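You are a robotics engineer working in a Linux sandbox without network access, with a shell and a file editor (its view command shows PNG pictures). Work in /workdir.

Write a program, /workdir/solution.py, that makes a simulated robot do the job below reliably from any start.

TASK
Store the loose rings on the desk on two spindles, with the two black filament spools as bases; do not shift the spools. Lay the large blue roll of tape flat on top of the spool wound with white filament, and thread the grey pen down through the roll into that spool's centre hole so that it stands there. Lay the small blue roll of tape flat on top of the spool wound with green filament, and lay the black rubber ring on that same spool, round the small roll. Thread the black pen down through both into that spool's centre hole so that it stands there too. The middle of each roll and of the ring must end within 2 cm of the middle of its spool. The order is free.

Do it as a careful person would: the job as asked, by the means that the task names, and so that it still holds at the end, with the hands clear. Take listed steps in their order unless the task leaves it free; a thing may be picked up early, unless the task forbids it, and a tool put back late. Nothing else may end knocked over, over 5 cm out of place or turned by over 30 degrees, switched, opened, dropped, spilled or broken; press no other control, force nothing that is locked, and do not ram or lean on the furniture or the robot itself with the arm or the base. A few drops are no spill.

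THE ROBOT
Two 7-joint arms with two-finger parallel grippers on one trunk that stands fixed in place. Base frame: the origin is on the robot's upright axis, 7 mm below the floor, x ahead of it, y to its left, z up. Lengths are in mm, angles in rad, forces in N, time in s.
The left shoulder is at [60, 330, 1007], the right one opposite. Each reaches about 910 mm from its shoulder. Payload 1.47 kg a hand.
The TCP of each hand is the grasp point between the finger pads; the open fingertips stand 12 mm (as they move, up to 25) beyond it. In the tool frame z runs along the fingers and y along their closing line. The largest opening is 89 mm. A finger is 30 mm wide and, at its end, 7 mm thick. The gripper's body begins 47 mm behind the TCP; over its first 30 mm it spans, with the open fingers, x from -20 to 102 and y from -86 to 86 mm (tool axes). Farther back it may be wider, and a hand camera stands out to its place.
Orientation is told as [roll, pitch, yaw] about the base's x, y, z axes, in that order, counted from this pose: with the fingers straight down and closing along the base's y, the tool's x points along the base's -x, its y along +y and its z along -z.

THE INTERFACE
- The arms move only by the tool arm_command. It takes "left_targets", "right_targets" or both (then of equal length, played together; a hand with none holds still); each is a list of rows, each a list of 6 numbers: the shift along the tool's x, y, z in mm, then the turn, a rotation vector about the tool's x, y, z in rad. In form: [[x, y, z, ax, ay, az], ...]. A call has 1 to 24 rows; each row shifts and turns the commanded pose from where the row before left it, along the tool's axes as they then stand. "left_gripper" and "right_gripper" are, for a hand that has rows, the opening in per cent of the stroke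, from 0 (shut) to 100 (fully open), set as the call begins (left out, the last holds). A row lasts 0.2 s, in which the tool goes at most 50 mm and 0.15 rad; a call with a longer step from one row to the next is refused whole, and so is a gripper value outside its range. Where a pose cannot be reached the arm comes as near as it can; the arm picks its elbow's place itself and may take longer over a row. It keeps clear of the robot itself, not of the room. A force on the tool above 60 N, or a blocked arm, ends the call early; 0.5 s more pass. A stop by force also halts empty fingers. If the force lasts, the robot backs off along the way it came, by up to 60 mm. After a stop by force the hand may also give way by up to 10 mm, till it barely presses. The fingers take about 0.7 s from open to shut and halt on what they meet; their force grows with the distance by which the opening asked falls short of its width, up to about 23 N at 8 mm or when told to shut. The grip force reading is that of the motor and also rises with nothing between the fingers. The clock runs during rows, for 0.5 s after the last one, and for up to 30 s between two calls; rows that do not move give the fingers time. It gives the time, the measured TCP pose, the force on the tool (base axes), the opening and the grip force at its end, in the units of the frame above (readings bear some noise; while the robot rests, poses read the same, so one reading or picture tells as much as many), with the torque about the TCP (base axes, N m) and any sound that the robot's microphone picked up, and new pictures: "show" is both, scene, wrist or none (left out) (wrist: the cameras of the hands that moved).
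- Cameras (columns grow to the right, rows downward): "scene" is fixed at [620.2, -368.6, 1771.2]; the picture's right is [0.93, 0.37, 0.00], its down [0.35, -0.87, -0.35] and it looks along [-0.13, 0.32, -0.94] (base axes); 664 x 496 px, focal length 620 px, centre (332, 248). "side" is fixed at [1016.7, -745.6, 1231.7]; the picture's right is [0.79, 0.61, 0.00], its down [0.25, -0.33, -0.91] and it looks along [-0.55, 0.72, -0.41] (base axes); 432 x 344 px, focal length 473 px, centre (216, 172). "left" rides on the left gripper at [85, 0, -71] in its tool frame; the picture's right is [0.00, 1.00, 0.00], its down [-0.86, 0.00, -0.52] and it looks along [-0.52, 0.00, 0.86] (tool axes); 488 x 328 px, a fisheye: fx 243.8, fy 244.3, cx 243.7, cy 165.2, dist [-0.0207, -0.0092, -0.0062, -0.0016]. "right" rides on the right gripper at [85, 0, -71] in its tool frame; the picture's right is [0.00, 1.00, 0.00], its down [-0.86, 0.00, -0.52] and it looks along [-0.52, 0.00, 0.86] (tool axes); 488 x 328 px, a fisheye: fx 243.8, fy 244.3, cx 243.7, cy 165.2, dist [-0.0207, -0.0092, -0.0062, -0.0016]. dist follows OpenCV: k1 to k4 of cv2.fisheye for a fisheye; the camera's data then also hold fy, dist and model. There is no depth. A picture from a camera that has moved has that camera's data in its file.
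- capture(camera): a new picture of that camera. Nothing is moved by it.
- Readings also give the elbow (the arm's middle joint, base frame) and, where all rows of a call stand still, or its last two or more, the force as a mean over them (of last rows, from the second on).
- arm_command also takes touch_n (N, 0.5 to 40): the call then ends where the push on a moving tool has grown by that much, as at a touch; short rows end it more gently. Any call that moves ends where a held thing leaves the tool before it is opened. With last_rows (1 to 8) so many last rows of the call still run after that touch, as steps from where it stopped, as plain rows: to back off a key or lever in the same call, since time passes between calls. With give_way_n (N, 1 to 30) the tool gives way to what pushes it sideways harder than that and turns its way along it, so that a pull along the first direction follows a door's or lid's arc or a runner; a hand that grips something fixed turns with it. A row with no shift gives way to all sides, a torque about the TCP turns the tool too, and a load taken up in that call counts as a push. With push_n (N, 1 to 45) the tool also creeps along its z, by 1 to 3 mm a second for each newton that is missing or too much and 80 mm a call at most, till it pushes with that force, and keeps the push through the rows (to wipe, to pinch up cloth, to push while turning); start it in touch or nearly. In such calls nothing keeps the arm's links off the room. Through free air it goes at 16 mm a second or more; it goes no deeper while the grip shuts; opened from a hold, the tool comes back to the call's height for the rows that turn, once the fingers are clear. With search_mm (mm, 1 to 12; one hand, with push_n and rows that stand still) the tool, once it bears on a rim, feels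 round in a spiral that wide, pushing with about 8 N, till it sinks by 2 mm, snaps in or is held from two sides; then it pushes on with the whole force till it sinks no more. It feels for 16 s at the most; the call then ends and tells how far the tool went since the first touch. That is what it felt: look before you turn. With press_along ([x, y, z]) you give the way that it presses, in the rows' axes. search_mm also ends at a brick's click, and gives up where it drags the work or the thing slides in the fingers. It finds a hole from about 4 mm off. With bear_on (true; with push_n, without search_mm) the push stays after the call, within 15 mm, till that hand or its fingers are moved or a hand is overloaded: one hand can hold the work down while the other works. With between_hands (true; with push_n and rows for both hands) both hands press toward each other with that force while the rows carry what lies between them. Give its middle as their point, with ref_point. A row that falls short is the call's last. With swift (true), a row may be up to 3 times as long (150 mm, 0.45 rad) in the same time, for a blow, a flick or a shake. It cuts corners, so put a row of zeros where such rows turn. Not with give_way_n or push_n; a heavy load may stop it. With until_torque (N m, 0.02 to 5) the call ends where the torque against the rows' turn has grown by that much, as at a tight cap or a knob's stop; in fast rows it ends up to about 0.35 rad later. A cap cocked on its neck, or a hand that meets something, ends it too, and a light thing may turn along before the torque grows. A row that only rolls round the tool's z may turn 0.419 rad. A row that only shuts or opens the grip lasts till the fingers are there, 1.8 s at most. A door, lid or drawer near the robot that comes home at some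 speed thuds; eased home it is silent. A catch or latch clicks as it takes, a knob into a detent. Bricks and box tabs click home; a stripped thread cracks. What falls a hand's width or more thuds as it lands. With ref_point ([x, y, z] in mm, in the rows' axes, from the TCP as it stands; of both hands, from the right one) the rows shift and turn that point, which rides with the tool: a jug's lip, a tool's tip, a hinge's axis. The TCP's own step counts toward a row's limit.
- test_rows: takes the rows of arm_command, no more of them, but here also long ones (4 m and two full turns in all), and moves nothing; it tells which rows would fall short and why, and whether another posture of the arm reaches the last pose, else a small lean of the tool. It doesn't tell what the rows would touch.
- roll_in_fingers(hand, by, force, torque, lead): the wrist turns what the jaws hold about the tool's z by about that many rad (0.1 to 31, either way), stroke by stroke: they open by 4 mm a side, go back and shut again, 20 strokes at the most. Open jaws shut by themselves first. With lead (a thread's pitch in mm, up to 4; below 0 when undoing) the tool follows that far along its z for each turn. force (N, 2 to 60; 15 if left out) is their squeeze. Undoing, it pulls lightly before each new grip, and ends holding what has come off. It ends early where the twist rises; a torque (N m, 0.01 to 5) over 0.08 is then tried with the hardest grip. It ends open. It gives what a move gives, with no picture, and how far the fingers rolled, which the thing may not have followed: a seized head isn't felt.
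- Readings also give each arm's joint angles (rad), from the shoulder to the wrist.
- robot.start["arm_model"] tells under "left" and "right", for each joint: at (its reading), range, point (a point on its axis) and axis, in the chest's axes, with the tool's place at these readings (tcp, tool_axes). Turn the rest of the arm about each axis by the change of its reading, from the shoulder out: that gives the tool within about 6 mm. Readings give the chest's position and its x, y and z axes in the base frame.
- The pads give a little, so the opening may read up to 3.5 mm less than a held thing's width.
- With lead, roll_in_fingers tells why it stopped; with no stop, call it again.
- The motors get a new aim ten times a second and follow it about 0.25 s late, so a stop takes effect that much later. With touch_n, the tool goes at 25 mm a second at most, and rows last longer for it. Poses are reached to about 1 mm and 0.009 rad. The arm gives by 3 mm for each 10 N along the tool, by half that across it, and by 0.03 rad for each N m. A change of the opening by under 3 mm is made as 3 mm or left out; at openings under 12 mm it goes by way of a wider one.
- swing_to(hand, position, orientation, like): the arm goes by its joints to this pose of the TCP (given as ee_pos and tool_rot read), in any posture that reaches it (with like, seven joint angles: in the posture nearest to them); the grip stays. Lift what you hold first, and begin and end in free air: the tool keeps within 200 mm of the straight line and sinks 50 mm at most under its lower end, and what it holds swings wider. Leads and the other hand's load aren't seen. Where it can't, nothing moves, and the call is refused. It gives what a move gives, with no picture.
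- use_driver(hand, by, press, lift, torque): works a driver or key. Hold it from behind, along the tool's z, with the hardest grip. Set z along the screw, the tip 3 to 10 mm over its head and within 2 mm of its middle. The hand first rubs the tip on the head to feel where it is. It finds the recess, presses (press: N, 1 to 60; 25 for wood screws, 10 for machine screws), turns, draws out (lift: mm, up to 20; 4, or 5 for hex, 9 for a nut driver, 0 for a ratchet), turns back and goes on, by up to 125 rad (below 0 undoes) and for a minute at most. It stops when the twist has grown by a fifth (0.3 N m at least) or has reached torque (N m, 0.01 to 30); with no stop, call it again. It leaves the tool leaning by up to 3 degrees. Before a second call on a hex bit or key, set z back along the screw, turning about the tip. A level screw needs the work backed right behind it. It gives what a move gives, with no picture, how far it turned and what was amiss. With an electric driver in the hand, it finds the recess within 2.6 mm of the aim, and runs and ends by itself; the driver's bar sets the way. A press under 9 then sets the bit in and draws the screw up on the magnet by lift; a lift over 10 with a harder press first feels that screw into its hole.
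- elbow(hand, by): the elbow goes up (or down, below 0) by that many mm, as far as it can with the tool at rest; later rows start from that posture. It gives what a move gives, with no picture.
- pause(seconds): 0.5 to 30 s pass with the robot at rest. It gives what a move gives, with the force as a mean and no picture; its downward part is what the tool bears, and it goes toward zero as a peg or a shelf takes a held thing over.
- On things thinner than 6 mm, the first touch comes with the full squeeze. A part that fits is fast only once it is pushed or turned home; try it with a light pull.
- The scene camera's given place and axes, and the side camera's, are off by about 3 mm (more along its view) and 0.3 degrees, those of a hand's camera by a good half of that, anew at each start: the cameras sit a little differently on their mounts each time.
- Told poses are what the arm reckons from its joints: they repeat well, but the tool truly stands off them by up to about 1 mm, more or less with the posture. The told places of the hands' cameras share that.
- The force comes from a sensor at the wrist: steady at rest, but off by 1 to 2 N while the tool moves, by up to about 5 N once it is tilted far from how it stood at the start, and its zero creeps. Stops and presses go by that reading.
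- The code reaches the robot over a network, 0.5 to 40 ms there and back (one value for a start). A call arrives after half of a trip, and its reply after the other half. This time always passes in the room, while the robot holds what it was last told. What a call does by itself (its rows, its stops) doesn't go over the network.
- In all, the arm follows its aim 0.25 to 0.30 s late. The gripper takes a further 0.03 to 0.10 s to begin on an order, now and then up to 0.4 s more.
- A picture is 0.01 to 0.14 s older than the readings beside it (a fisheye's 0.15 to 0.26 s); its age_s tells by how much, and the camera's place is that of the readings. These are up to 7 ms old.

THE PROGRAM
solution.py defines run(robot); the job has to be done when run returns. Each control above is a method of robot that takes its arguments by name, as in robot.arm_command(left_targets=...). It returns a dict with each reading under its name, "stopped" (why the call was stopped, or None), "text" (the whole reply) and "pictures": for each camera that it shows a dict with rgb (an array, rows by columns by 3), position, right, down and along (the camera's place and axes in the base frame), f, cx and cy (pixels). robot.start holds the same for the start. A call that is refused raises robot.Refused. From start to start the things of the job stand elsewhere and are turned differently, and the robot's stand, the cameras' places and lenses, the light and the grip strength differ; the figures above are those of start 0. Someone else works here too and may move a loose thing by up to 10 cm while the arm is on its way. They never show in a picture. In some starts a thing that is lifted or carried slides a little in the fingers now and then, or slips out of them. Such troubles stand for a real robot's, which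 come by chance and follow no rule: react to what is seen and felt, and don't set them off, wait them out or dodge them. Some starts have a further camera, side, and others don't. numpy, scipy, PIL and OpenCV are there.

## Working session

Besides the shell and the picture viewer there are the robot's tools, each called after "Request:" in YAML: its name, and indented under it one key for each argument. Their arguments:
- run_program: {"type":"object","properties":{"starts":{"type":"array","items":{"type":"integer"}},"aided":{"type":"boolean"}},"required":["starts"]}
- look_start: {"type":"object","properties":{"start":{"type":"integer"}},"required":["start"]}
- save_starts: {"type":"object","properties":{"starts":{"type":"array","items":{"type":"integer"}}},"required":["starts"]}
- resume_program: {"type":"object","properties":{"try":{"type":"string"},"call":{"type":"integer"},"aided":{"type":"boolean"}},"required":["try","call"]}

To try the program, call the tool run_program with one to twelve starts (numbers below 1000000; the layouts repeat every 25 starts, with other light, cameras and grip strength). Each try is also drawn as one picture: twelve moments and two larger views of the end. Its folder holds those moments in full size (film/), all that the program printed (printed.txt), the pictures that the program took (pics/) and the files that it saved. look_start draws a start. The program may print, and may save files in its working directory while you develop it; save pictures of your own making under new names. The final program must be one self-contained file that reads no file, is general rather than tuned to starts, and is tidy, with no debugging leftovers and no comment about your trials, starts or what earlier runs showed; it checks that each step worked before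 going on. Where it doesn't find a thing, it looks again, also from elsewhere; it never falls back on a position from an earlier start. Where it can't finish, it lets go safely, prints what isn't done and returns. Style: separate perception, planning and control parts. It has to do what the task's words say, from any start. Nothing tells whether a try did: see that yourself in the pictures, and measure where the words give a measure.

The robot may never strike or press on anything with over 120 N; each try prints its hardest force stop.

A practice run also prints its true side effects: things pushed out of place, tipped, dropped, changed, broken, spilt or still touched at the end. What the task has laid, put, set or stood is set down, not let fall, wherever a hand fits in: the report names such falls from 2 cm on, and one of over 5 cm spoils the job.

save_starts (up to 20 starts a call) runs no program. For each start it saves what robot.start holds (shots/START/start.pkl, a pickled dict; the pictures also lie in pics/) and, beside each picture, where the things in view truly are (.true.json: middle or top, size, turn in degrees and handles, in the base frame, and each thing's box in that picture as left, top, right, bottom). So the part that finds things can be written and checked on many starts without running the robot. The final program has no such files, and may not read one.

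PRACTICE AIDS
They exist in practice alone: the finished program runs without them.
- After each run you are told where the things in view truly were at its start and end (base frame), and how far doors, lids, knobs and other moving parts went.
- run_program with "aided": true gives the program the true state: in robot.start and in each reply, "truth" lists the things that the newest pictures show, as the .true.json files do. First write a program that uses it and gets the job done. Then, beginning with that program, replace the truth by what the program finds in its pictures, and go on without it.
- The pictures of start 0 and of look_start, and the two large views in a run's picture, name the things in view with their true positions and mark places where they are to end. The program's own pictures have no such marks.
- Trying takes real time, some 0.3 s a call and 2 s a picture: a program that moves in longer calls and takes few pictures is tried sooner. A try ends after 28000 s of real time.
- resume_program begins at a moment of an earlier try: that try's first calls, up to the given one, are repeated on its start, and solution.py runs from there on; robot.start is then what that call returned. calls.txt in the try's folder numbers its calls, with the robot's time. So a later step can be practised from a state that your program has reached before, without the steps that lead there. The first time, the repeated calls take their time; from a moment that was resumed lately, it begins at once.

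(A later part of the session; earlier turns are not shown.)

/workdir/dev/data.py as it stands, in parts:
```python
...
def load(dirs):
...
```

Request:
run_program:
  starts: [188,189,190,191,192,193,194,195,196,197,198,199]
  aided: false

```text
start 188: the program ran to its end; ended at 267 s after 192 calls; force stops 0; side effects: none; picture: runs/036_start188/film.png
truly, at the start (base frame, mm): masking tape middle [634.0, 30.0, 756.0], turned -92.0 degrees; filament spool middle [513.0, -133.0, 763.0], turned 137.0 degrees; pen middle [519.0, 77.0, 748.0], turned -151.0 degrees; insulating tape middle [375.0, -76.0, 753.0], turned -32.0 degrees; filament spool middle [644.0, -322.0, 763.0], turned 87.0 degrees; ball stand middle [792.0, -194.0, 753.0], turned 52.0 degrees; pen middle [447.0, -243.0, 748.0], turned -78.0 degrees; keyboard esc key middle [710.0, -430.0, 758.0], slid to -0.0 (shut 0.0, open 3.0); keyboard letter z key middle [734.0, -427.0, 758.0], slid to -0.0 (shut 0.0, open 3.0); keyboard letter a key middle [744.0, -409.0, 758.0], slid to -0.0 (shut 0.0, open 3.0); keyboard letter x key middle [746.0, -442.0, 758.0], slid to -0.0 (shut 0.0, open 3.0); flannel shirt middle [427.0, 552.0, 1443.0], turned -49.0 degrees; keyboard letter q key middle [756.0, -392.0, 758.0], slid to -0.0 (shut 0.0, open 3.0); keyboard letter s key middle [757.0, -424.0, 758.0], slid to -0.0 (shut 0.0, open 3.0); keyboard one key middle [767.0, -374.0, 758.0], slid to -0.0 (shut 0.0, open 3.0); keyboard letter w key middle [768.0, -407.0, 758.0], slid to -0.0 (shut 0.0, open 3.0)
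truly, at the end (base frame, mm): masking tape middle [512.0, -132.0, 796.0], turned -112.0 degrees; filament spool middle [513.0, -133.0, 763.0], turned 137.0 degrees; pen middle [509.0, -135.0, 813.0], turned -160.0 degrees; insulating tape middle [643.0, -319.0, 793.0], turned -68.0 degrees; filament spool middle [644.0, -321.0, 763.0], turned 87.0 degrees; ball stand middle [635.0, -325.0, 793.0], turned 60.0 degrees; pen middle [643.0, -322.0, 813.0], turned -61.0 degrees; flannel shirt middle [427.0, 552.0, 1443.0], turned -49.0 degrees
truly, parts that move: keyboard esc key slides from 0 (shut) to 3 (open) mm: -0 at the start, -0 to -0 on the way, -0 at the end; keyboard letter z key slides from 0 (shut) to 3 (open) mm: -0 at the start, -0 to -0 on the way, -0 at the end; keyboard letter a key slides from 0 (shut) to 3 (open) mm: -0 at the start, -0 to -0 on the way, -0 at the end; keyboard letter x key slides from 0 (shut) to 3 (open) mm: -0 at the start, -0 to -0 on the way, -0 at the end; keyboard letter q key slides from 0 (shut) to 3 (open) mm: -0 at the start, -0 to -0 on the way, -0 at the end; keyboard letter s key slides from 0 (shut) to 3 (open) mm: -0 at the start, -0 to -0 on the way, -0 at the end; keyboard one key slides from 0 (shut) to 3 (open) mm: -0 at the start, -0 to -0 on the way, -0 at the end; keyboard letter w key slides from 0 (shut) to 3 (open) mm: -0 at the start, -0 to -0 on the way, -0 at the end

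start 189: the program ran to its end; ended at 341 s after 229 calls; force stops 0; side effects: none; picture: runs/036_start189/film.png
truly, at the start (base frame, mm): masking tape middle [678.0, 235.0, 751.0], turned -24.0 degrees; filament spool middle [488.0, 155.0, 759.0], turned -25.0 degrees; pen middle [379.0, -26.0, 743.0], turned -135.0 degrees; insulating tape middle [368.0, 55.0, 748.0], turned 65.0 degrees; filament spool middle [573.0, -111.0, 759.0], turned -96.0 degrees; ball stand middle [809.0, 4.0, 749.0], turned -146.0 degrees; pen middle [469.0, -227.0, 743.0], turned -58.0 degrees; keyboard esc key middle [694.0, -308.0, 754.0], slid to -0.0 (shut 0.0, open 3.0)
truly, at the end (base frame, mm): masking tape middle [487.0, 154.0, 791.0], turned -9.0 degrees; filament spool middle [488.0, 155.0, 759.0], turned -25.0 degrees; pen middle [487.0, 157.0, 809.0], turned -84.0 degrees; insulating tape middle [574.0, -110.0, 788.0], turned 40.0 degrees; filament spool middle [573.0, -111.0, 759.0], turned -96.0 degrees; ball stand middle [568.0, -116.0, 789.0], turned -55.0 degrees; pen middle [574.0, -112.0, 809.0], turned 66.0 degrees; flannel shirt middle [315.0, 640.0, 1438.0], turned -43.0 degrees
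truly, parts that move: keyboard esc key slides from 0 (shut) to 3 (open) mm: -0 at the start, -0 to -0 on the way, -0 at the end; keyboard space key slides from 0 (shut) to 3 (open) mm: -0 at the start, -0 to -0 on the way, -0 at the end; keyboard one key slides from 0 (shut) to 3 (open) mm: -0 at the start, -0 to -0 on the way, -0 at the end; keyboard letter q key slides from 0 (shut) to 3 (open) mm: -0 at the start, -0 to -0 on the way, -0 at the end; keyboard letter a key slides from 0 (shut) to 3 (open) mm: -0 at the start, -0 to -0 on the way, -0 at the end; keyboard letter z key slides from 0 (shut) to 3 (open) mm: -0 at the start, -0 to -0 on the way, -0 at the end; keyboard two key slides from 0 (shut) to 3 (open) mm: -0 at the start, -0 to -0 on the way, -0 at the end; keyboard letter w key slides from 0 (shut) to 3 (open) mm: -0 at the start, -0 to -0 on the way, -0 at the end
Setback: the grey pen slipped.

start 190: the program ran to its end; ended at 1480 s after 945 calls; force stops 0; side effects: none; picture: runs/036_start190/film.png
truly, at the start (base frame, mm): masking tape middle [715.0, 155.0, 743.0], turned 32.0 degrees; filament spool middle [563.0, -44.0, 750.0], turned 126.0 degrees; pen middle [378.0, -30.0, 735.0], turned -37.0 degrees; insulating tape middle [524.0, 141.0, 740.0], turned 22.0 degrees; filament spool middle [676.0, -236.0, 750.0], turned -152.0 degrees; ball stand middle [829.0, -80.0, 740.0], turned 46.0 degrees; pen middle [464.0, -199.0, 735.0], turned -33.0 degrees; keyboard esc key middle [724.0, -354.0, 745.0], slid to -0.0 (shut 0.0, open 3.0); keyboard letter z key middle [748.0, -351.0, 745.0], slid to -0.0 (shut 0.0, open 3.0); keyboard letter a key middle [758.0, -333.0, 745.0], slid to -0.0 (shut 0.0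, open 3.0); keyboard letter x key middle [760.0, -367.0, 745.0], slid to -0.0 (shut 0.0, open 3.0); keyboard letter s key middle [770.0, -348.0, 745.0], slid to -0.0 (shut 0.0, open 3.0); keyboard letter q key middle [770.0, -316.0, 745.0], slid to -0.0 (shut 0.0, open 3.0); keyboard letter c key middle [772.0, -382.0, 745.0], slid to -0.0 (shut 0.0, open 3.0); keyboard letter w key middle [782.0, -332.0, 745.0], slid to -0.0 (shut 0.0, open 3.0); keyboard letter d key middle [782.0, -364.0, 745.0], slid to -0.0 (shut 0.0, open 3.0)
truly, at the end (base frame, mm): masking tape middle [563.0, -43.0, 783.0], turned 5.0 degrees; filament spool middle [563.0, -44.0, 750.0], turned 126.0 degrees; pen middle [564.0, -43.0, 800.0], turned -158.0 degrees; insulating tape middle [672.0, -242.0, 780.0], turned -18.0 degrees; filament spool middle [673.0, -246.0, 750.0], turned -150.0 degrees; ball stand middle [667.0, -209.0, 773.0], turned -37.0 degrees; pen middle [672.0, -243.0, 800.0], turned 28.0 degrees; flannel shirt middle [437.0, 626.0, 1430.0], turned -49.0 degrees
truly, parts that move: keyboard esc key slides from 0 (shut) to 3 (open) mm: -0 at the start, -0 to -0 on the way, -0 at the end; keyboard letter z key slides from 0 (shut) to 3 (open) mm: -0 at the start, -0 to -0 on the way, -0 at the end; keyboard letter a key slides from 0 (shut) to 3 (open) mm: -0 at the start, -0 to -0 on the way, -0 at the end; keyboard letter x key slides from 0 (shut) to 3 (open) mm: -0 at the start, -0 to -0 on the way, -0 at the end; keyboard letter s key slides from 0 (shut) to 3 (open) mm: -0 at the start, -0 to -0 on the way, -0 at the end; keyboard letter q key slides from 0 (shut) to 3 (open) mm: -0 at the start, -0 to -0 on the way, -0 at the end; keyboard letter c key slides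 from 0 (shut) to 3 (open) mm: -0 at the start, -0 to -0 on the way, -0 at the end; keyboard letter w key slides from 0 (shut) to 3 (open) mm: -0 at the start, -0 to -0 on the way, -0 at the end
Setback: the rubber ring is not seen where it was set down.
Setback: the rubber ring is no longer where it was.
Setback: the rubber ring is no longer where it was.
Setback: the rubber ring is no longer where it was.
Setback: the rubber ring could not be gripped.
Setback: the rubber ring is no longer where it was.
Setback: the green spool was not found.
Setback: the green spool was not found.
Setback: the rubber ring could not be gripped.
Setback: the rubber ring is no longer where it was.
Setback: the green spool was not found.
Setback: the rubber ring is no longer where it was.
Setback: the large roll slipped.
Setback: the green spool was not found.
Setback: the green spool was not found.
Not done: the rubber ring is not on the green spool.

start 191: the program ran to its end; ended at 287 s after 189 calls; force stops 0; side effects: none; picture: runs/036_start191/film.png
truly, at the start (base frame, mm): masking tape middle [692.0, 153.0, 758.0], turned 39.0 degrees; filament spool middle [596.0, -75.0, 765.0], turned 134.0 degrees; pen middle [464.0, 19.0, 750.0], turned 13.0 degrees; insulating tape middle [559.0, 115.0, 755.0], turned -32.0 degrees; filament spool middle [669.0, -209.0, 765.0], turned -127.0 degrees; ball stand middle [894.0, -40.0, 755.0], turned 39.0 degrees; pen middle [558.0, -284.0, 750.0], turned -61.0 degrees
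truly, at the end (base frame, mm): masking tape middle [596.0, -74.0, 798.0], turned 19.0 degrees; filament spool middle [596.0, -75.0, 765.0], turned 134.0 degrees; pen middle [598.0, -75.0, 815.0], turned 150.0 degrees; insulating tape middle [668.0, -209.0, 795.0], turned -61.0 degrees; filament spool middle [669.0, -209.0, 765.0], turned -127.0 degrees; ball stand middle [662.0, -213.0, 795.0], turned 114.0 degrees; pen middle [669.0, -208.0, 815.0], turned 161.0 degrees; flannel shirt middle [411.0, 604.0, 1445.0], turned -46.0 degrees
truly, parts that move: keyboard one key slides from 0 (shut) to 3 (open) mm: -0 at the start, -0 to -0 on the way, -0 at the end; keyboard esc key slides from 0 (shut) to 3 (open) mm: -0 at the start, -0 to -0 on the way, -0 at the end; keyboard letter q key slides from 0 (shut) to 3 (open) mm: -0 at the start, -0 to -0 on the way, -0 at the end; keyboard letter a key slides from 0 (shut) to 3 (open) mm: -0 at the start, -0 to -0 on the way, -0 at the end; keyboard letter z key slides from 0 (shut) to 3 (open) mm: -0 at the start, -0 to -0 on the way, -0 at the end; keyboard two key slides from 0 (shut) to 3 (open) mm: -0 at the start, -0 to -0 on the way, -0 at the end; keyboard letter w key slides from 0 (shut) to 3 (open) mm: -0 at the start, -0 to -0 on the way, -0 at the end; keyboard letter s key slides from 0 (shut) to 3 (open) mm: -0 at the start, -0 to -0 on the way, -0 at the end

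start 192: the program ran to its end; ended at 258 s after 181 calls; force stops 0; side effects: none; picture: runs/036_start192/film.png
truly, at the start (base frame, mm): masking tape middle [413.0, 609.0, 757.0], turned 13.0 degrees; filament spool middle [535.0, 419.0, 765.0], turned -7.0 degrees; pen middle [454.0, 288.0, 749.0], turned -149.0 degrees; insulating tape middle [344.0, 376.0, 754.0], turned 106.0 degrees; filament spool middle [685.0, 175.0, 765.0], turned 158.0 degrees; ball stand middle [743.0, 569.0, 755.0], turned 12.0 degrees; pen middle [445.0, 170.0, 749.0], turned -161.0 degrees; rubber stress toy middle [596.0, 568.0, 771.0], turned -7.0 degrees
truly, at the end (base frame, mm): masking tape middle [535.0, 417.0, 797.0], turned -12.0 degrees; filament spool middle [535.0, 419.0, 765.0], turned -7.0 degrees; pen middle [535.0, 420.0, 815.0], turned -60.0 degrees; insulating tape middle [684.0, 176.0, 794.0], turned 85.0 degrees; filament spool middle [684.0, 175.0, 765.0], turned 158.0 degrees; ball stand middle [678.0, 169.0, 795.0], turned -23.0 degrees; pen middle [682.0, 177.0, 815.0], turned 160.0 degrees; flannel shirt middle [-44.0, 741.0, 1444.0], turned -7.0 degrees
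truly, parts that move: keyboard esc key slides from 0 (shut) to 3 (open) mm: -0 at the start, -0 to -0 on the way, -0 at the end; keyboard letter a key slides from 0 (shut) to 3 (open) mm: -0 at the start, -0 to -0 on the way, -0 at the end; keyboard letter q key slides from 0 (shut) to 3 (open) mm: -0 at the start, -0 to -0 on the way, -0 at the end; keyboard letter z key slides from 0 (shut) to 3 (open) mm: -0 at the start, -0 to -0 on the way, -0 at the end; keyboard one key slides from 0 (shut) to 3 (open) mm: -0 at the start, -0 to -0 on the way, -0 at the end; keyboard letter s key slides from 0 (shut) to 3 (open) mm: -0 at the start, -0 to -0 on the way, -0 at the end; keyboard letter w key slides from 0 (shut) to 3 (open) mm: -0 at the start, -0 to -0 on the way, -0 at the end; keyboard two key slides from 0 (shut) to 3 (open) mm: -0 at the start, -0 to -0 on the way, -0 at the end

start 193: the program ran to its end; ended at 279 s after 186 calls; force stops 0; side effects: none; picture: runs/036_start193/film.png
truly, at the start (base frame, mm): masking tape middle [638.0, 309.0, 751.0], turned 57.0 degrees; filament spool middle [620.0, 54.0, 758.0], turned 54.0 degrees; pen middle [395.0, -16.0, 743.0], turned 81.0 degrees; insulating tape middle [497.0, 194.0, 748.0], turned -38.0 degrees; filament spool middle [668.0, -167.0, 758.0], turned -40.0 degrees; ball stand middle [862.0, 82.0, 748.0], turned -48.0 degrees; pen middle [496.0, -162.0, 743.0], turned -18.0 degrees; keyboard esc key middle [730.0, -271.0, 753.0], slid to -0.0 (shut 0.0, open 3.0); keyboard letter z key middle [754.0, -266.0, 753.0], slid to -0.0 (shut 0.0, open 3.0); keyboard letter a key middle [763.0, -247.0, 753.0], slid to -0.0 (shut 0.0, open 3.0); keyboard letter q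 key middle [773.0, -229.0, 753.0], slid to -0.0 (shut 0.0, open 3.0); keyboard letter x key middle [767.0, -280.0, 753.0], slid to -0.0 (shut 0.0, open 3.0); keyboard letter s key middle [776.0, -261.0, 753.0], slid to -0.0 (shut 0.0, open 3.0); keyboard one key middle [782.0, -210.0, 753.0], slid to -0.0 (shut 0.0, open 3.0); keyboard letter w key middle [786.0, -243.0, 753.0], slid to -0.0 (shut 0.0, open 3.0); keyboard letter c key middle [780.0, -294.0, 753.0], slid to -0.0 (shut 0.0, open 3.0)
truly, at the end (base frame, mm): masking tape middle [618.0, 54.0, 791.0], turned 32.0 degrees; filament spool middle [620.0, 54.0, 758.0], turned 54.0 degrees; pen middle [621.0, 54.0, 808.0], turned 21.0 degrees; insulating tape middle [668.0, -167.0, 788.0], turned -73.0 degrees; filament spool middle [668.0, -167.0, 758.0], turned -40.0 degrees; ball stand middle [662.0, -168.0, 788.0], turned -94.0 degrees; pen middle [667.0, -166.0, 808.0], turned 140.0 degrees; flannel shirt middle [366.0, 684.0, 1438.0], turned -44.0 degrees
truly, parts that move: keyboard esc key slides from 0 (shut) to 3 (open) mm: -0 at the start, -0 to -0 on the way, -0 at the end; keyboard letter z key slides from 0 (shut) to 3 (open) mm: -0 at the start, -0 to -0 on the way, -0 at the end; keyboard letter a key slides from 0 (shut) to 3 (open) mm: -0 at the start, -0 to -0 on the way, -0 at the end; keyboard letter q key slides from 0 (shut) to 3 (open) mm: -0 at the start, -0 to -0 on the way, -0 at the end; keyboard letter x key slides from 0 (shut) to 3 (open) mm: -0 at the start, -0 to -0 on the way, -0 at the end; keyboard letter s key slides from 0 (shut) to 3 (open) mm: -0 at the start, -0 to -0 on the way, -0 at the end; keyboard one key slides from 0 (shut) to 3 (open) mm: -0 at the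 start, -0 to -0 on the way, -0 at the end; keyboard letter w key slides from 0 (shut) to 3 (open) mm: -0 at the start, -0 to -0 on the way, -0 at the end

start 194: the program ran to its end; ended at 388 s after 254 calls; force stops 0; side effects: none; picture: runs/036_start194/film.png
truly, at the start (base frame, mm): masking tape middle [470.0, 639.0, 761.0], turned -40.0 degrees; filament spool middle [536.0, 399.0, 768.0], turned -5.0 degrees; pen middle [306.0, 280.0, 753.0], turned 77.0 degrees; insulating tape middle [426.0, 475.0, 758.0], turned 103.0 degrees; filament spool middle [689.0, 310.0, 768.0], turned 31.0 degrees; ball stand middle [718.0, 522.0, 758.0], turned -5.0 degrees; pen middle [504.0, 194.0, 753.0], turned -176.0 degrees; rubber stress toy middle [590.0, 595.0, 774.0], turned -5.0 degrees
truly, at the end (base frame, mm): masking tape middle [536.0, 398.0, 801.0], turned -71.0 degrees; filament spool middle [536.0, 399.0, 768.0], turned -5.0 degrees; pen middle [537.0, 401.0, 819.0], turned 146.0 degrees; insulating tape middle [689.0, 310.0, 798.0], turned 83.0 degrees; filament spool middle [689.0, 310.0, 768.0], turned 31.0 degrees; ball stand middle [693.0, 303.0, 798.0], turned 9.0 degrees; pen middle [690.0, 310.0, 819.0], turned 44.0 degrees; flannel shirt middle [-54.0, 754.0, 1448.0], turned -6.0 degrees
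truly, parts that move: keyboard one key slides from 0 (shut) to 3 (open) mm: -0 at the start, -0 to -0 on the way, -0 at the end; keyboard letter q key slides from 0 (shut) to 3 (open) mm: -0 at the start, -0 to -0 on the way, -0 at the end; keyboard letter a key slides from 0 (shut) to 3 (open) mm: -0 at the start, -0 to -0 on the way, -0 at the end; keyboard esc key slides from 0 (shut) to 3 (open) mm: -0 at the start, -0 to -0 on the way, -0 at the end; keyboard two key slides from 0 (shut) to 3 (open) mm: -0 at the start, -0 to -0 on the way, -0 at the end; keyboard letter z key slides from 0 (shut) to 3 (open) mm: -0 at the start, -0 to -0 on the way, -0 at the end; keyboard letter w key slides from 0 (shut) to 3 (open) mm: -0 at the start, -0 to -0 on the way, -0 at the end; keyboard letter s key slides from 0 (shut) to 3 (open) mm: -0 at the start, -0 to -0 on the way, -0 at the end
Setback: the black pen slipped.
Setback: the black pen slipped.

start 195: the program ran to its end; ended at 272 s after 185 calls; force stops 0; side effects: none; picture: runs/036_start195/film.png
truly, at the start (base frame, mm): masking tape middle [554.0, 207.0, 760.0], turned -145.0 degrees; filament spool middle [566.0, 3.0, 768.0], turned -47.0 degrees; pen middle [483.0, 123.0, 752.0], turned 117.0 degrees; insulating tape middle [450.0, -56.0, 757.0], turned 23.0 degrees; filament spool middle [622.0, -160.0, 768.0], turned 25.0 degrees; ball stand middle [794.0, -49.0, 758.0], turned -47.0 degrees; pen middle [547.0, -293.0, 752.0], turned -17.0 degrees; keyboard esc key middle [685.0, -336.0, 763.0], slid to -0.0 (shut 0.0, open 3.0); keyboard letter z key middle [708.0, -332.0, 763.0], slid to -0.0 (shut 0.0, open 3.0); keyboard letter a key middle [718.0, -314.0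, 763.0], slid to -0.0 (shut 0.0, open 3.0); keyboard letter q key middle [729.0, -297.0, 763.0], slid to -0.0 (shut 0.0, open 3.0); keyboard one key middle [739.0, -278.0, 763.0], slid to -0.0 (shut 0.0, open 3.0)
truly, at the end (base frame, mm): masking tape middle [568.0, 2.0, 800.0], turned -165.0 degrees; filament spool middle [566.0, 3.0, 768.0], turned -47.0 degrees; pen middle [567.0, 2.0, 818.0], turned 160.0 degrees; insulating tape middle [621.0, -159.0, 797.0], turned -1.0 degrees; filament spool middle [622.0, -160.0, 768.0], turned 25.0 degrees; ball stand middle [629.0, -159.0, 798.0], turned 149.0 degrees; pen middle [622.0, -161.0, 818.0], turned 100.0 degrees; flannel shirt middle [364.0, 634.0, 1447.0], turned -47.0 degrees
truly, parts that move: keyboard esc key slides from 0 (shut) to 3 (open) mm: -0 at the start, -0 to -0 on the way, -0 at the end; keyboard letter z key slides from 0 (shut) to 3 (open) mm: -0 at the start, -0 to -0 on the way, -0 at the end; keyboard letter a key slides from 0 (shut) to 3 (open) mm: -0 at the start, -0 to -0 on the way, -0 at the end; keyboard letter q key slides from 0 (shut) to 3 (open) mm: -0 at the start, -0 to -0 on the way, -0 at the end; keyboard one key slides from 0 (shut) to 3 (open) mm: -0 at the start, -0 to -0 on the way, -0 at the end; keyboard two key slides from 0 (shut) to 3 (open) mm: -0 at the start, -0 to -0 on the way, -0 at the end; keyboard letter w key slides from 0 (shut) to 3 (open) mm: -0 at the start, -0 to -0 on the way, -0 at the end; keyboard letter s key slides from 0 (shut) to 3 (open) mm: -0 at the start, -0 to -0 on the way, -0 at the end

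start 196: the program ran to its end; ended at 274 s after 186 calls; force stops 0; side effects: none; picture: runs/036_start196/film.png
truly, at the start (base frame, mm): masking tape middle [718.0, 205.0, 744.0], turned -42.0 degrees; filament spool middle [654.0, 36.0, 752.0], turned -127.0 degrees; pen middle [402.0, 48.0, 736.0], turned -127.0 degrees; insulating tape middle [552.0, 94.0, 741.0], turned 139.0 degrees; filament spool middle [693.0, -140.0, 752.0], turned 43.0 degrees; ball stand middle [837.0, -11.0, 742.0], turned -42.0 degrees; pen middle [540.0, -203.0, 736.0], turned 157.0 degrees; keyboard esc key middle [749.0, -306.0, 747.0], slid to -0.0 (shut 0.0, open 3.0); keyboard letter z key middle [772.0, -300.0, 747.0], slid to -0.0 (shut 0.0, open 3.0); keyboard letter a key middle [780.0, -281.0, 747.0], slid to -0.0 (shut 0.0, open 3.0); keyboard letter q key middle [790.0, -263.0, 747.0], slid to -0.0 (shut 0.0, open 3.0); keyboard one key middle [798.0, -243.0, 747.0], slid to -0.0 (shut 0.0, open 3.0)
truly, at the end (base frame, mm): masking tape middle [653.0, 36.0, 784.0], turned -58.0 degrees; filament spool middle [655.0, 36.0, 752.0], turned -127.0 degrees; pen middle [655.0, 36.0, 802.0], turned -70.0 degrees; insulating tape middle [696.0, -142.0, 781.0], turned 109.0 degrees; filament spool middle [693.0, -140.0, 752.0], turned 43.0 degrees; ball stand middle [688.0, -138.0, 782.0], turned -21.0 degrees; pen middle [695.0, -140.0, 802.0], turned 154.0 degrees; flannel shirt middle [357.0, 638.0, 1431.0], turned -42.0 degrees
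truly, parts that move: keyboard esc key slides from 0 (shut) to 3 (open) mm: -0 at the start, -0 to -0 on the way, -0 at the end; keyboard letter z key slides from 0 (shut) to 3 (open) mm: -0 at the start, -0 to -0 on the way, -0 at the end; keyboard letter a key slides from 0 (shut) to 3 (open) mm: -0 at the start, -0 to -0 on the way, -0 at the end; keyboard letter q key slides from 0 (shut) to 3 (open) mm: -0 at the start, -0 to -0 on the way, -0 at the end; keyboard one key slides from 0 (shut) to 3 (open) mm: -0 at the start, -0 to -0 on the way, -0 at the end; keyboard two key slides from 0 (shut) to 3 (open) mm: -0 at the start, -0 to -0 on the way, -0 at the end; keyboard letter w key slides from 0 (shut) to 3 (open) mm: -0 at the start, -0 to -0 on the way, -0 at the end; keyboard letter s key slides from 0 (shut) to 3 (open) mm: -0 at the start, -0 to -0 on the way, -0 at the end

start 197: the program ran to its end; ended at 280 s after 186 calls; force stops 0; side effects: none; picture: runs/036_start197/film.png
truly, at the start (base frame, mm): masking tape middle [564.0, 364.0, 745.0], turned -38.0 degrees; filament spool middle [549.0, 68.0, 753.0], turned -58.0 degrees; pen middle [322.0, 1.0, 737.0], turned -46.0 degrees; insulating tape middle [381.0, 121.0, 742.0], turned -51.0 degrees; filament spool middle [638.0, -150.0, 753.0], turned -115.0 degrees; ball stand middle [815.0, 104.0, 743.0], turned -38.0 degrees; pen middle [441.0, -113.0, 737.0], turned 21.0 degrees; rubber stress toy middle [711.0, 189.0, 759.0], turned -38.0 degrees; keyboard esc key middle [713.0, -242.0, 748.0], slid to -0.0 (shut 0.0, open 3.0); keyboard letter z key middle [736.0, -235.0, 748.0], slid to -0.0 (shut 0.0, open 3.0); keyboard letter a key middle [743.0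, -215.0, 748.0], slid to -0.0 (shut 0.0, open 3.0); keyboard letter q key middle [751.0, -197.0, 748.0], slid to -0.0 (shut 0.0, open 3.0); keyboard letter x key middle [750.0, -248.0, 748.0], slid to -0.0 (shut 0.0, open 3.0); keyboard one key middle [758.0, -177.0, 748.0], slid to -0.0 (shut 0.0, open 3.0); keyboard letter s key middle [757.0, -228.0, 748.0], slid to -0.0 (shut 0.0, open 3.0); keyboard letter w key middle [766.0, -210.0, 748.0], slid to -0.0 (shut 0.0, open 3.0)
truly, at the end (base frame, mm): masking tape middle [548.0, 66.0, 785.0], turned -72.0 degrees; filament spool middle [549.0, 68.0, 753.0], turned -58.0 degrees; pen middle [551.0, 67.0, 803.0], turned 99.0 degrees; insulating tape middle [637.0, -149.0, 782.0], turned -91.0 degrees; filament spool middle [638.0, -150.0, 753.0], turned -115.0 degrees; ball stand middle [631.0, -152.0, 783.0], turned -13.0 degrees; pen middle [638.0, -149.0, 803.0], turned 115.0 degrees; flannel shirt middle [256.0, 671.0, 1432.0], turned -38.0 degrees
truly, parts that move: keyboard esc key slides from 0 (shut) to 3 (open) mm: -0 at the start, -0 to -0 on the way, -0 at the end; keyboard letter z key slides from 0 (shut) to 3 (open) mm: -0 at the start, -0 to -0 on the way, -0 at the end; keyboard letter a key slides from 0 (shut) to 3 (open) mm: -0 at the start, -0 to -0 on the way, -0 at the end; keyboard letter q key slides from 0 (shut) to 3 (open) mm: -0 at the start, -0 to -0 on the way, -0 at the end; keyboard letter x key slides from 0 (shut) to 3 (open) mm: -0 at the start, -0 to -0 on the way, -0 at the end; keyboard one key slides from 0 (shut) to 3 (open) mm: -0 at the start, -0 to -0 on the way, -0 at the end; keyboard letter s key slides from 0 (shut) to 3 (open) mm: -0 at the start, -0 to -0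 on the way, -0 at the end; keyboard letter w key slides from 0 (shut) to 3 (open) mm: -0 at the start, -0 to -0 on the way, -0 at the end

start 198: the program ran to its end; ended at 433 s after 283 calls; force stops 0; side effects: none; picture: runs/036_start198/film.png
truly, at the start (base frame, mm): masking tape middle [652.0, 164.0, 748.0], turned -136.0 degrees; filament spool middle [617.0, -43.0, 755.0], turned 172.0 degrees; pen middle [401.0, -70.0, 740.0], turned -164.0 degrees; insulating tape middle [566.0, 91.0, 745.0], turned -61.0 degrees; filament spool middle [681.0, -224.0, 755.0], turned 19.0 degrees; ball stand middle [816.0, -105.0, 745.0], turned -49.0 degrees; pen middle [389.0, -194.0, 740.0], turned -53.0 degrees; keyboard esc key middle [695.0, -388.0, 750.0], slid to -0.0 (shut 0.0, open 3.0); keyboard letter z key middle [719.0, -385.0, 750.0], slid to -0.0 (shut 0.0, open 3.0); keyboard letter a key middle [729.0, -367.0, 750.0], slid to -0.0 (shut 0.0, open 3.0); keyboard letter x key middle [731.0, -401.0, 750.0], slid to -0.0 (shut 0.0, open 3.0); keyboard letter q key middle [741.0, -350.0, 750.0], slid to -0.0 (shut 0.0, open 3.0); keyboard letter s key middle [741.0, -382.0, 750.0], slid to -0.0 (shut 0.0, open 3.0); keyboard one key middle [751.0, -332.0, 750.0], slid to -0.0 (shut 0.0, open 3.0); keyboard letter w key middle [753.0, -366.0, 750.0], slid to -0.0 (shut 0.0, open 3.0); rubber stress toy middle [772.0, 36.0, 761.0], turned -49.0 degrees
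truly, at the end (base frame, mm): masking tape middle [616.0, -40.0, 788.0], turned -156.0 degrees; filament spool middle [617.0, -43.0, 755.0], turned 172.0 degrees; pen middle [615.0, -44.0, 805.0], turned 67.0 degrees; insulating tape middle [683.0, -224.0, 785.0], turned -95.0 degrees; filament spool middle [682.0, -224.0, 755.0], turned 19.0 degrees; ball stand middle [675.0, -226.0, 785.0], turned -12.0 degrees; pen middle [683.0, -225.0, 805.0], turned 112.0 degrees; flannel shirt middle [414.0, 594.0, 1435.0], turned -49.0 degrees
truly, parts that move: keyboard esc key slides from 0 (shut) to 3 (open) mm: -0 at the start, -0 to -0 on the way, -0 at the end; keyboard letter z key slides from 0 (shut) to 3 (open) mm: -0 at the start, -0 to -0 on the way, -0 at the end; keyboard letter a key slides from 0 (shut) to 3 (open) mm: -0 at the start, -0 to -0 on the way, -0 at the end; keyboard letter x key slides from 0 (shut) to 3 (open) mm: -0 at the start, -0 to -0 on the way, -0 at the end; keyboard letter q key slides from 0 (shut) to 3 (open) mm: -0 at the start, -0 to -0 on the way, -0 at the end; keyboard letter s key slides from 0 (shut) to 3 (open) mm: -0 at the start, -0 to -0 on the way, -0 at the end; keyboard one key slides from 0 (shut) to 3 (open) mm: -0 at the start, -0 to -0 on the way, -0 at the end; keyboard letter w key slides from 0 (shut) to 3 (open) mm: -0 at the start, -0 to -0 on the way, -0 at the end
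Setback: the black pen slipped.
Setback: the grey pen slipped.

start 199: the program ran to its end; ended at 267 s after 185 calls; force stops 0; side effects: none; picture: runs/036_start199/film.png
truly, at the start (base frame, mm): masking tape middle [634.0, 179.0, 754.0], turned -64.0 degrees; filament spool middle [613.0, 0.0, 761.0], turned -40.0 degrees; pen middle [449.0, -128.0, 746.0], turned 171.0 degrees; insulating tape middle [533.0, 80.0, 751.0], turned 160.0 degrees; filament spool middle [699.0, -163.0, 761.0], turned -40.0 degrees; ball stand middle [799.0, -23.0, 751.0], turned -47.0 degrees; pen middle [567.0, -226.0, 746.0], turned -76.0 degrees; rubber stress toy middle [769.0, 131.0, 767.0], turned -40.0 degrees
truly, at the end (base frame, mm): masking tape middle [614.0, 1.0, 794.0], turned -73.0 degrees; filament spool middle [613.0, 0.0, 761.0], turned -40.0 degrees; pen middle [614.0, -1.0, 811.0], turned -80.0 degrees; insulating tape middle [699.0, -163.0, 791.0], turned 135.0 degrees; filament spool middle [699.0, -163.0, 761.0], turned -40.0 degrees; ball stand middle [702.0, -155.0, 791.0], turned -135.0 degrees; pen middle [699.0, -162.0, 811.0], turned 140.0 degrees; flannel shirt middle [328.0, 627.0, 1441.0], turned -40.0 degrees
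truly, parts that move: keyboard one key slides from 0 (shut) to 3 (open) mm: -0 at the start, -0 to -0 on the way, -0 at the end; keyboard letter q key slides from 0 (shut) to 3 (open) mm: -0 at the start, -0 to -0 on the way, -0 at the end; keyboard letter a key slides from 0 (shut) to 3 (open) mm: -0 at the start, -0 to -0 on the way, -0 at the end; keyboard esc key slides from 0 (shut) to 3 (open) mm: -0 at the start, -0 to -0 on the way, -0 at the end; keyboard two key slides from 0 (shut) to 3 (open) mm: -0 at the start, -0 to -0 on the way, -0 at the end; keyboard letter z key slides from 0 (shut) to 3 (open) mm: -0 at the start, -0 to -0 on the way, -0 at the end; keyboard letter w key slides from 0 (shut) to 3 (open) mm: -0 at the start, -0 to -0 on the way, -0 at the end; keyboard letter s key slides from 0 (shut) to 3 (open) mm: -0 at the start, -0 to -0 on the way, -0 at the end
```

View /workdir/runs/036_start190/film.png

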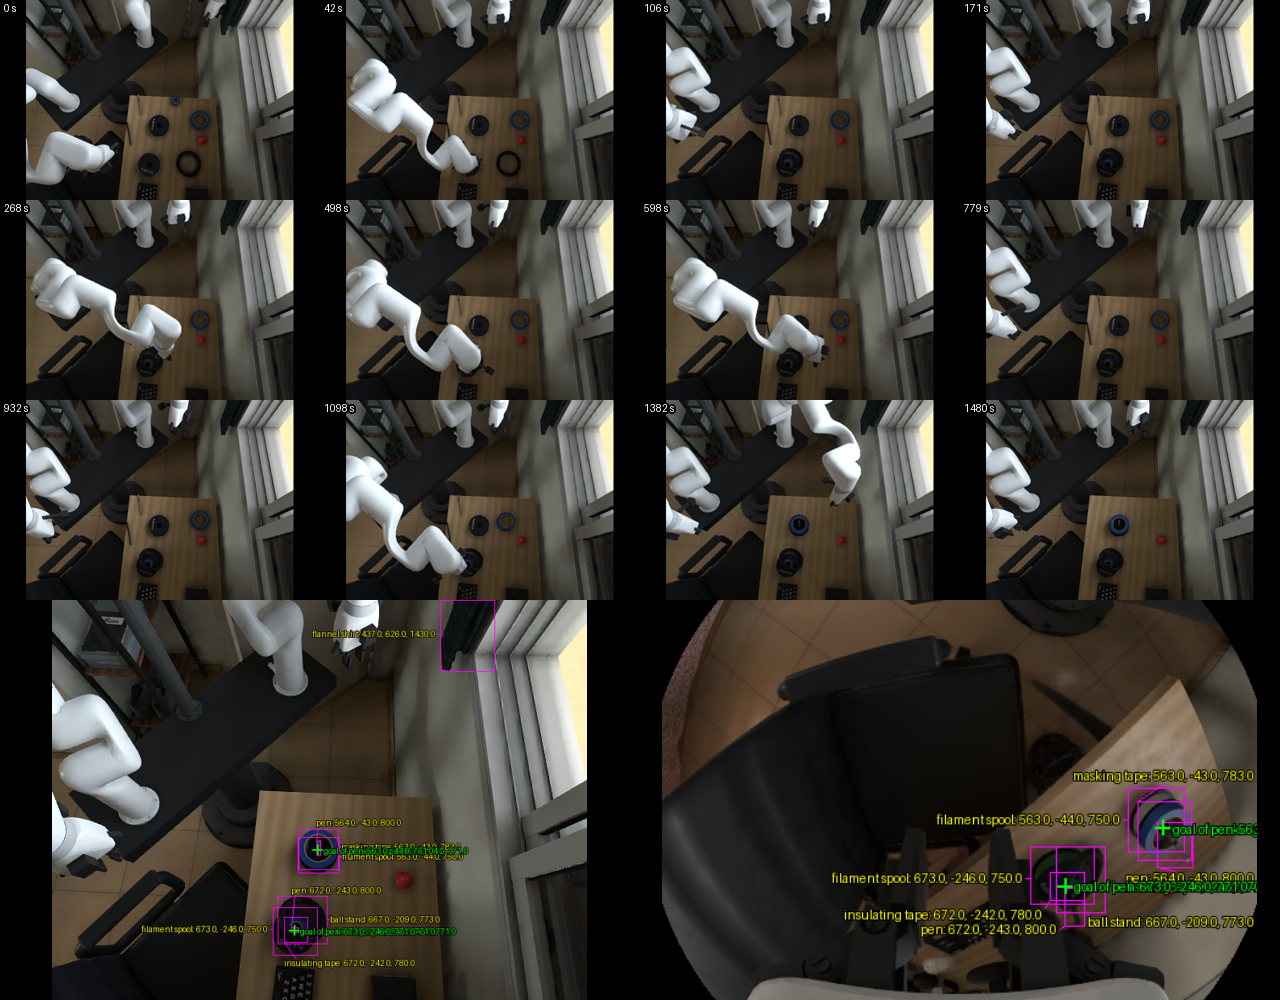

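```bash
cd /workdir/runs/036_start190 && ls; ls pics | head -60; sed -n 35,100p calls.txt | cut -c1-220; cat /workdir/dev/rec.py; ls /workdir/dev
```

```text
calls.txt
film
film.png
pics
printed.txt
solution.py
000_left.json
000_left.png
000_right.json
000_right.png
000_scene.json
000_scene.png
000_side.json
000_side.png
004_scene.json
004_scene.png
008_right.json
008_right.png
011_right.json
011_right.png
016_right.json
016_right.png
020_right.json
020_right.png
025_right.json
025_right.png
031_right.json
031_right.png
035_right.json
035_right.png
046_right.json
046_right.png
051_right.json
051_right.png
054_right.json
054_right.png
060_right.json
060_right.png
066_right.json
066_right.png
072_right.json
072_right.png
084_right.json
084_right.png
087_scene.json
087_scene.png
090_left.json
090_left.png
095_right.json
095_right.png
099_right.json
099_right.png
1000_right.json
1000_right.png
103_right.json
103_right.png
108_right.json
108_right.png
111_right.json
111_right.png
116_right.json
116_right.png
119_right.json
119_right.png
125_right.json
125_right.png
35 54.4 s arm_command
36 55.4 s pause
37 55.5 s capture
38 57.6 s swing_to
39 59.2 s arm_command
40 60.2 s pause
41 60.2 s capture
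42 62.4 s arm_command
43 63.4 s pause
44 63.5 s capture
45 65.4 s arm_command
46 67.6 s arm_command
47 68.8 s arm_command
48 69.8 s pause
49 69.9 s capture
50 71.4 s arm_command
51 72.4 s arm_command
52 74.2 s arm_command
53 75.3 s pause
54 75.3 s capture
55 76.7 s arm_command
56 80.7 s arm_command
57 81.8 s pause
58 81.8 s capture
59 83.2 s arm_command
60 86.2 s arm_command
61 88.0 s arm_command
62 89.7 s arm_command
63 90.9 s arm_command
64 92.9 s pause
65 94.1 s arm_command
66 96.7 s arm_command
67 97.7 s pause
68 97.8 s capture
69 100.5 s swing_to
70 100.5 s capture
71 103.2 s swing_to
72 104.2 s pause
73 104.2 s capture
74 106.2 s swing_to
75 109.2 s swing_to
76 110.2 s pause
77 110.2 s capture
78 115.2 s swing_to
79 116.2 s pause
80 116.2 s capture
81 121.9 s swing_to
82 122.9 s pause
83 123.0 s capture
84 126.5 s swing_to
85 127.7 s arm_command
86 128.7 s pause
87 128.8 s capture
88 130.7 s arm_command
89 131.7 s pause
90 131.8 s capture
91 134.3 s arm_command
92 135.9 s arm_command
93 137.0 s pause
94 137.0 s capture
95 138.9 s arm_command
96 140.0 s pause
97 140.0 s capture
98 142.5 s arm_command
99 144.0 s swing_to
100 145.0 s arm_command


# ---- development recorder ----
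class _Rec:
    def __init__(s,robot):
        s._r=robot; s.start=robot.start; s.Refused=robot.Refused; s.log=[('start','',{},robot.start)]
    def __getattr__(s,n):
        f=getattr(s._r,n)
        def g(**k):
            import sys
            fr=sys._getframe(1); st=[]
            while fr and len(st)<9: st.append(fr.f_code.co_name); fr=fr.f_back
            r=f(**k); s.log.append((n,'<'.join(x for x in st if x not in('w','g')),k,r))
            return r
        return g
_run=run
def run(robot):
    import pickle,time
    r=_Rec(robot); ev=[]; out=open('trace.txt','w')
    def brief(x):
        if isinstance(x,Thing): return f'{x.name}{x.centre.round(1).tolist()}'+(f'ax{x.axis.round(2).tolist()}' if x.tilt>.005 else '')
        if isinstance(x,Sighting): return f'<{brief(x.thing)} v{x.in_view:.2f} e{x.edges:.2f} c{x.colour:.2f}>'
        if isinstance(x,Grasp): return f'G({x.hand} cost{x.cost:.1f} lean{np.degrees(np.arcsin(x.pose[2,0])):.0f} o{x.opening:.0f} {x.pose[:3,3].round().tolist()})'
        if isinstance(x,(list,tuple)): return '['+' '.join(filter(None,map(brief,x)))+']'
        if isinstance(x,(str,bool,np.bool_,type(None))): return str(x)
        if isinstance(x,float): return f'{x:.2f}'
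        return ''
    depth=[0]
    def wrap(cls,n):
        f=getattr(cls,n)
        def w(self,*a,**k):
            t=time.process_time(); depth[0]+=1
            try: v=f(self,*a,**k)
            except Setback as e: v='SETBACK '+str(e); raise
            except Exception as e: v='ERROR'; raise
            finally:
                depth[0]-=1
                print(len(r.log)-1,' '*depth[0]+n,brief(a[:2]),'->',brief(v),'%.1fs'%(time.process_time()-t),file=out,flush=True)
                if isinstance(v,Sighting): ev.append((len(r.log)-1,n,v.thing.name,v.thing.centre,v.thing.axis,v.in_view,v.edges,v.colour))
            return v
        setattr(cls,n,w)
    for cls,ns in ((Sight,'greenness spindle_length'),(Tracker,[n for n in vars(Tracker) if n[0]!='_']+['_accept','_spindle_sightings']),(Planner,'next_move adjusted relay'),(World,'set_desk_height'),(Job,'survey look_for store pick_up descend put_down lower let_go')):
        for n in (ns.split() if isinstance(ns,str) else ns): wrap(cls,n)
    try: _run(r)
    finally: pickle.dump(r.log,open('log.pkl','wb')); pickle.dump(ev,open('ev.pkl','wb'))
base.py
build.sh
calls.py
camoff.pkl
common.py
data.py
desk.pkl
drop.py
e1.py
e2.py
e3.py
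e4.py
e5.py
e6.py
e7.py
e8.py
ed.py
fake.py
final_v1.py
first.pkl
kin0.py
lean.py
mk_first.py
moves.py
par.json
penlog.py
rec.py
res.py
room0.py
set1.pkl
stand.py
stubjob.py
t_cal.py
t_cal2.py
t_desk.py
t_first.py
t_lean.py
t_light.py
t_oval.py
t_perch.py
t_pin.py
t_pin2.py
t_plan.py
t_pseat.py
t_ready.py
t_ring.py
t_scene.py
t_seat.py
t_seat3.py
t_seat4.py
t_seat5.py
t_spin.py
t_stand.py
t_stress.py
t_wood.py
t_wrist.py
tr.py
v.py
wob.py
```

```bash
cd /workdir && cat > dev/m.py <<'EOF'
import sys,glob,cv2,numpy as np
d=sys.argv[1]; ims=[]
for n in sys.argv[2:]:
    f=sorted(glob.glob(f'runs/{d}/pics/{int(n):03d}_*.png'))[0]
    im=cv2.imread(f); im=(255*(im/255.)**0.55).astype(np.uint8); im=cv2.resize(im,(634,426),interpolation=cv2.INTER_CUBIC)
    cv2.putText(im,f.split('/')[-1],(5,18),0,.6,(0,255,255),1); ims.append(im)
while len(ims)%3: ims.append(ims[0]*0)
cv2.imwrite('/tmp/m.png',np.vstack([np.hstack(ims[i:i+3]) for i in range(0,len(ims),3)]))
EOF
python dev/m.py 036_start190 54 60 66 72 84 90 95 99 103; python - <<'EOF'
import json
for n in ('054','060','066','072','084'):
    print(n,json.load(open(f'/workdir/runs/036_start190/pics/{n}_right.json')))
EOF
```

```text
054 {'position': [707.0, -108.5, 829.7], 'right': [0.2574, 0.9663, 0.0033], 'down': [0.6067, -0.1642, 0.7779], 'along': [0.7521, -0.1982, -0.6285], 'f': 243.8, 'cx': 243.7, 'cy': 165.2, 'fy': 244.3, 'dist': [-0.0207, -0.0092, -0.0062, -0.0016], 'model': 'fisheye', 'age_s': 0.173}
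060 {'position': [707.2, -109.0, 796.4], 'right': [0.2575, 0.9663, 0.0031], 'down': [0.607, -0.1642, 0.7775], 'along': [0.7518, -0.1984, -0.6288], 'f': 243.8, 'cx': 243.7, 'cy': 165.2, 'fy': 244.3, 'dist': [-0.0207, -0.0092, -0.0062, -0.0016], 'model': 'fisheye', 'age_s': 0.198}
066 {'position': [707.1, -108.9, 875.7], 'right': [0.2575, 0.9663, -0.0009], 'down': [0.608, -0.1613, 0.7774], 'along': [0.7511, -0.2008, -0.629], 'f': 243.8, 'cx': 243.7, 'cy': 165.2, 'fy': 244.3, 'dist': [-0.0207, -0.0092, -0.0062, -0.0016], 'model': 'fisheye', 'age_s': 0.187}
072 {'position': [668.8, -102.3, 862.9], 'right': [0.8745, -0.4799, 0.0703], 'down': [-0.3001, -0.4216, 0.8556], 'along': [-0.381, -0.7694, -0.5127], 'f': 243.8, 'cx': 243.7, 'cy': 165.2, 'fy': 244.3, 'dist': [-0.0207, -0.0092, -0.0062, -0.0016], 'model': 'fisheye', 'age_s': 0.191}
084 {'position': [683.3, -64.6, 933.8], 'right': [0.8738, -0.4808, 0.0737], 'down': [-0.3007, -0.4148, 0.8588], 'along': [-0.3822, -0.7725, -0.507], 'f': 243.8, 'cx': 243.7, 'cy': 165.2, 'fy': 244.3, 'dist': [-0.0207, -0.0092, -0.0062, -0.0016], 'model': 'fisheye', 'age_s': 0.183}
```

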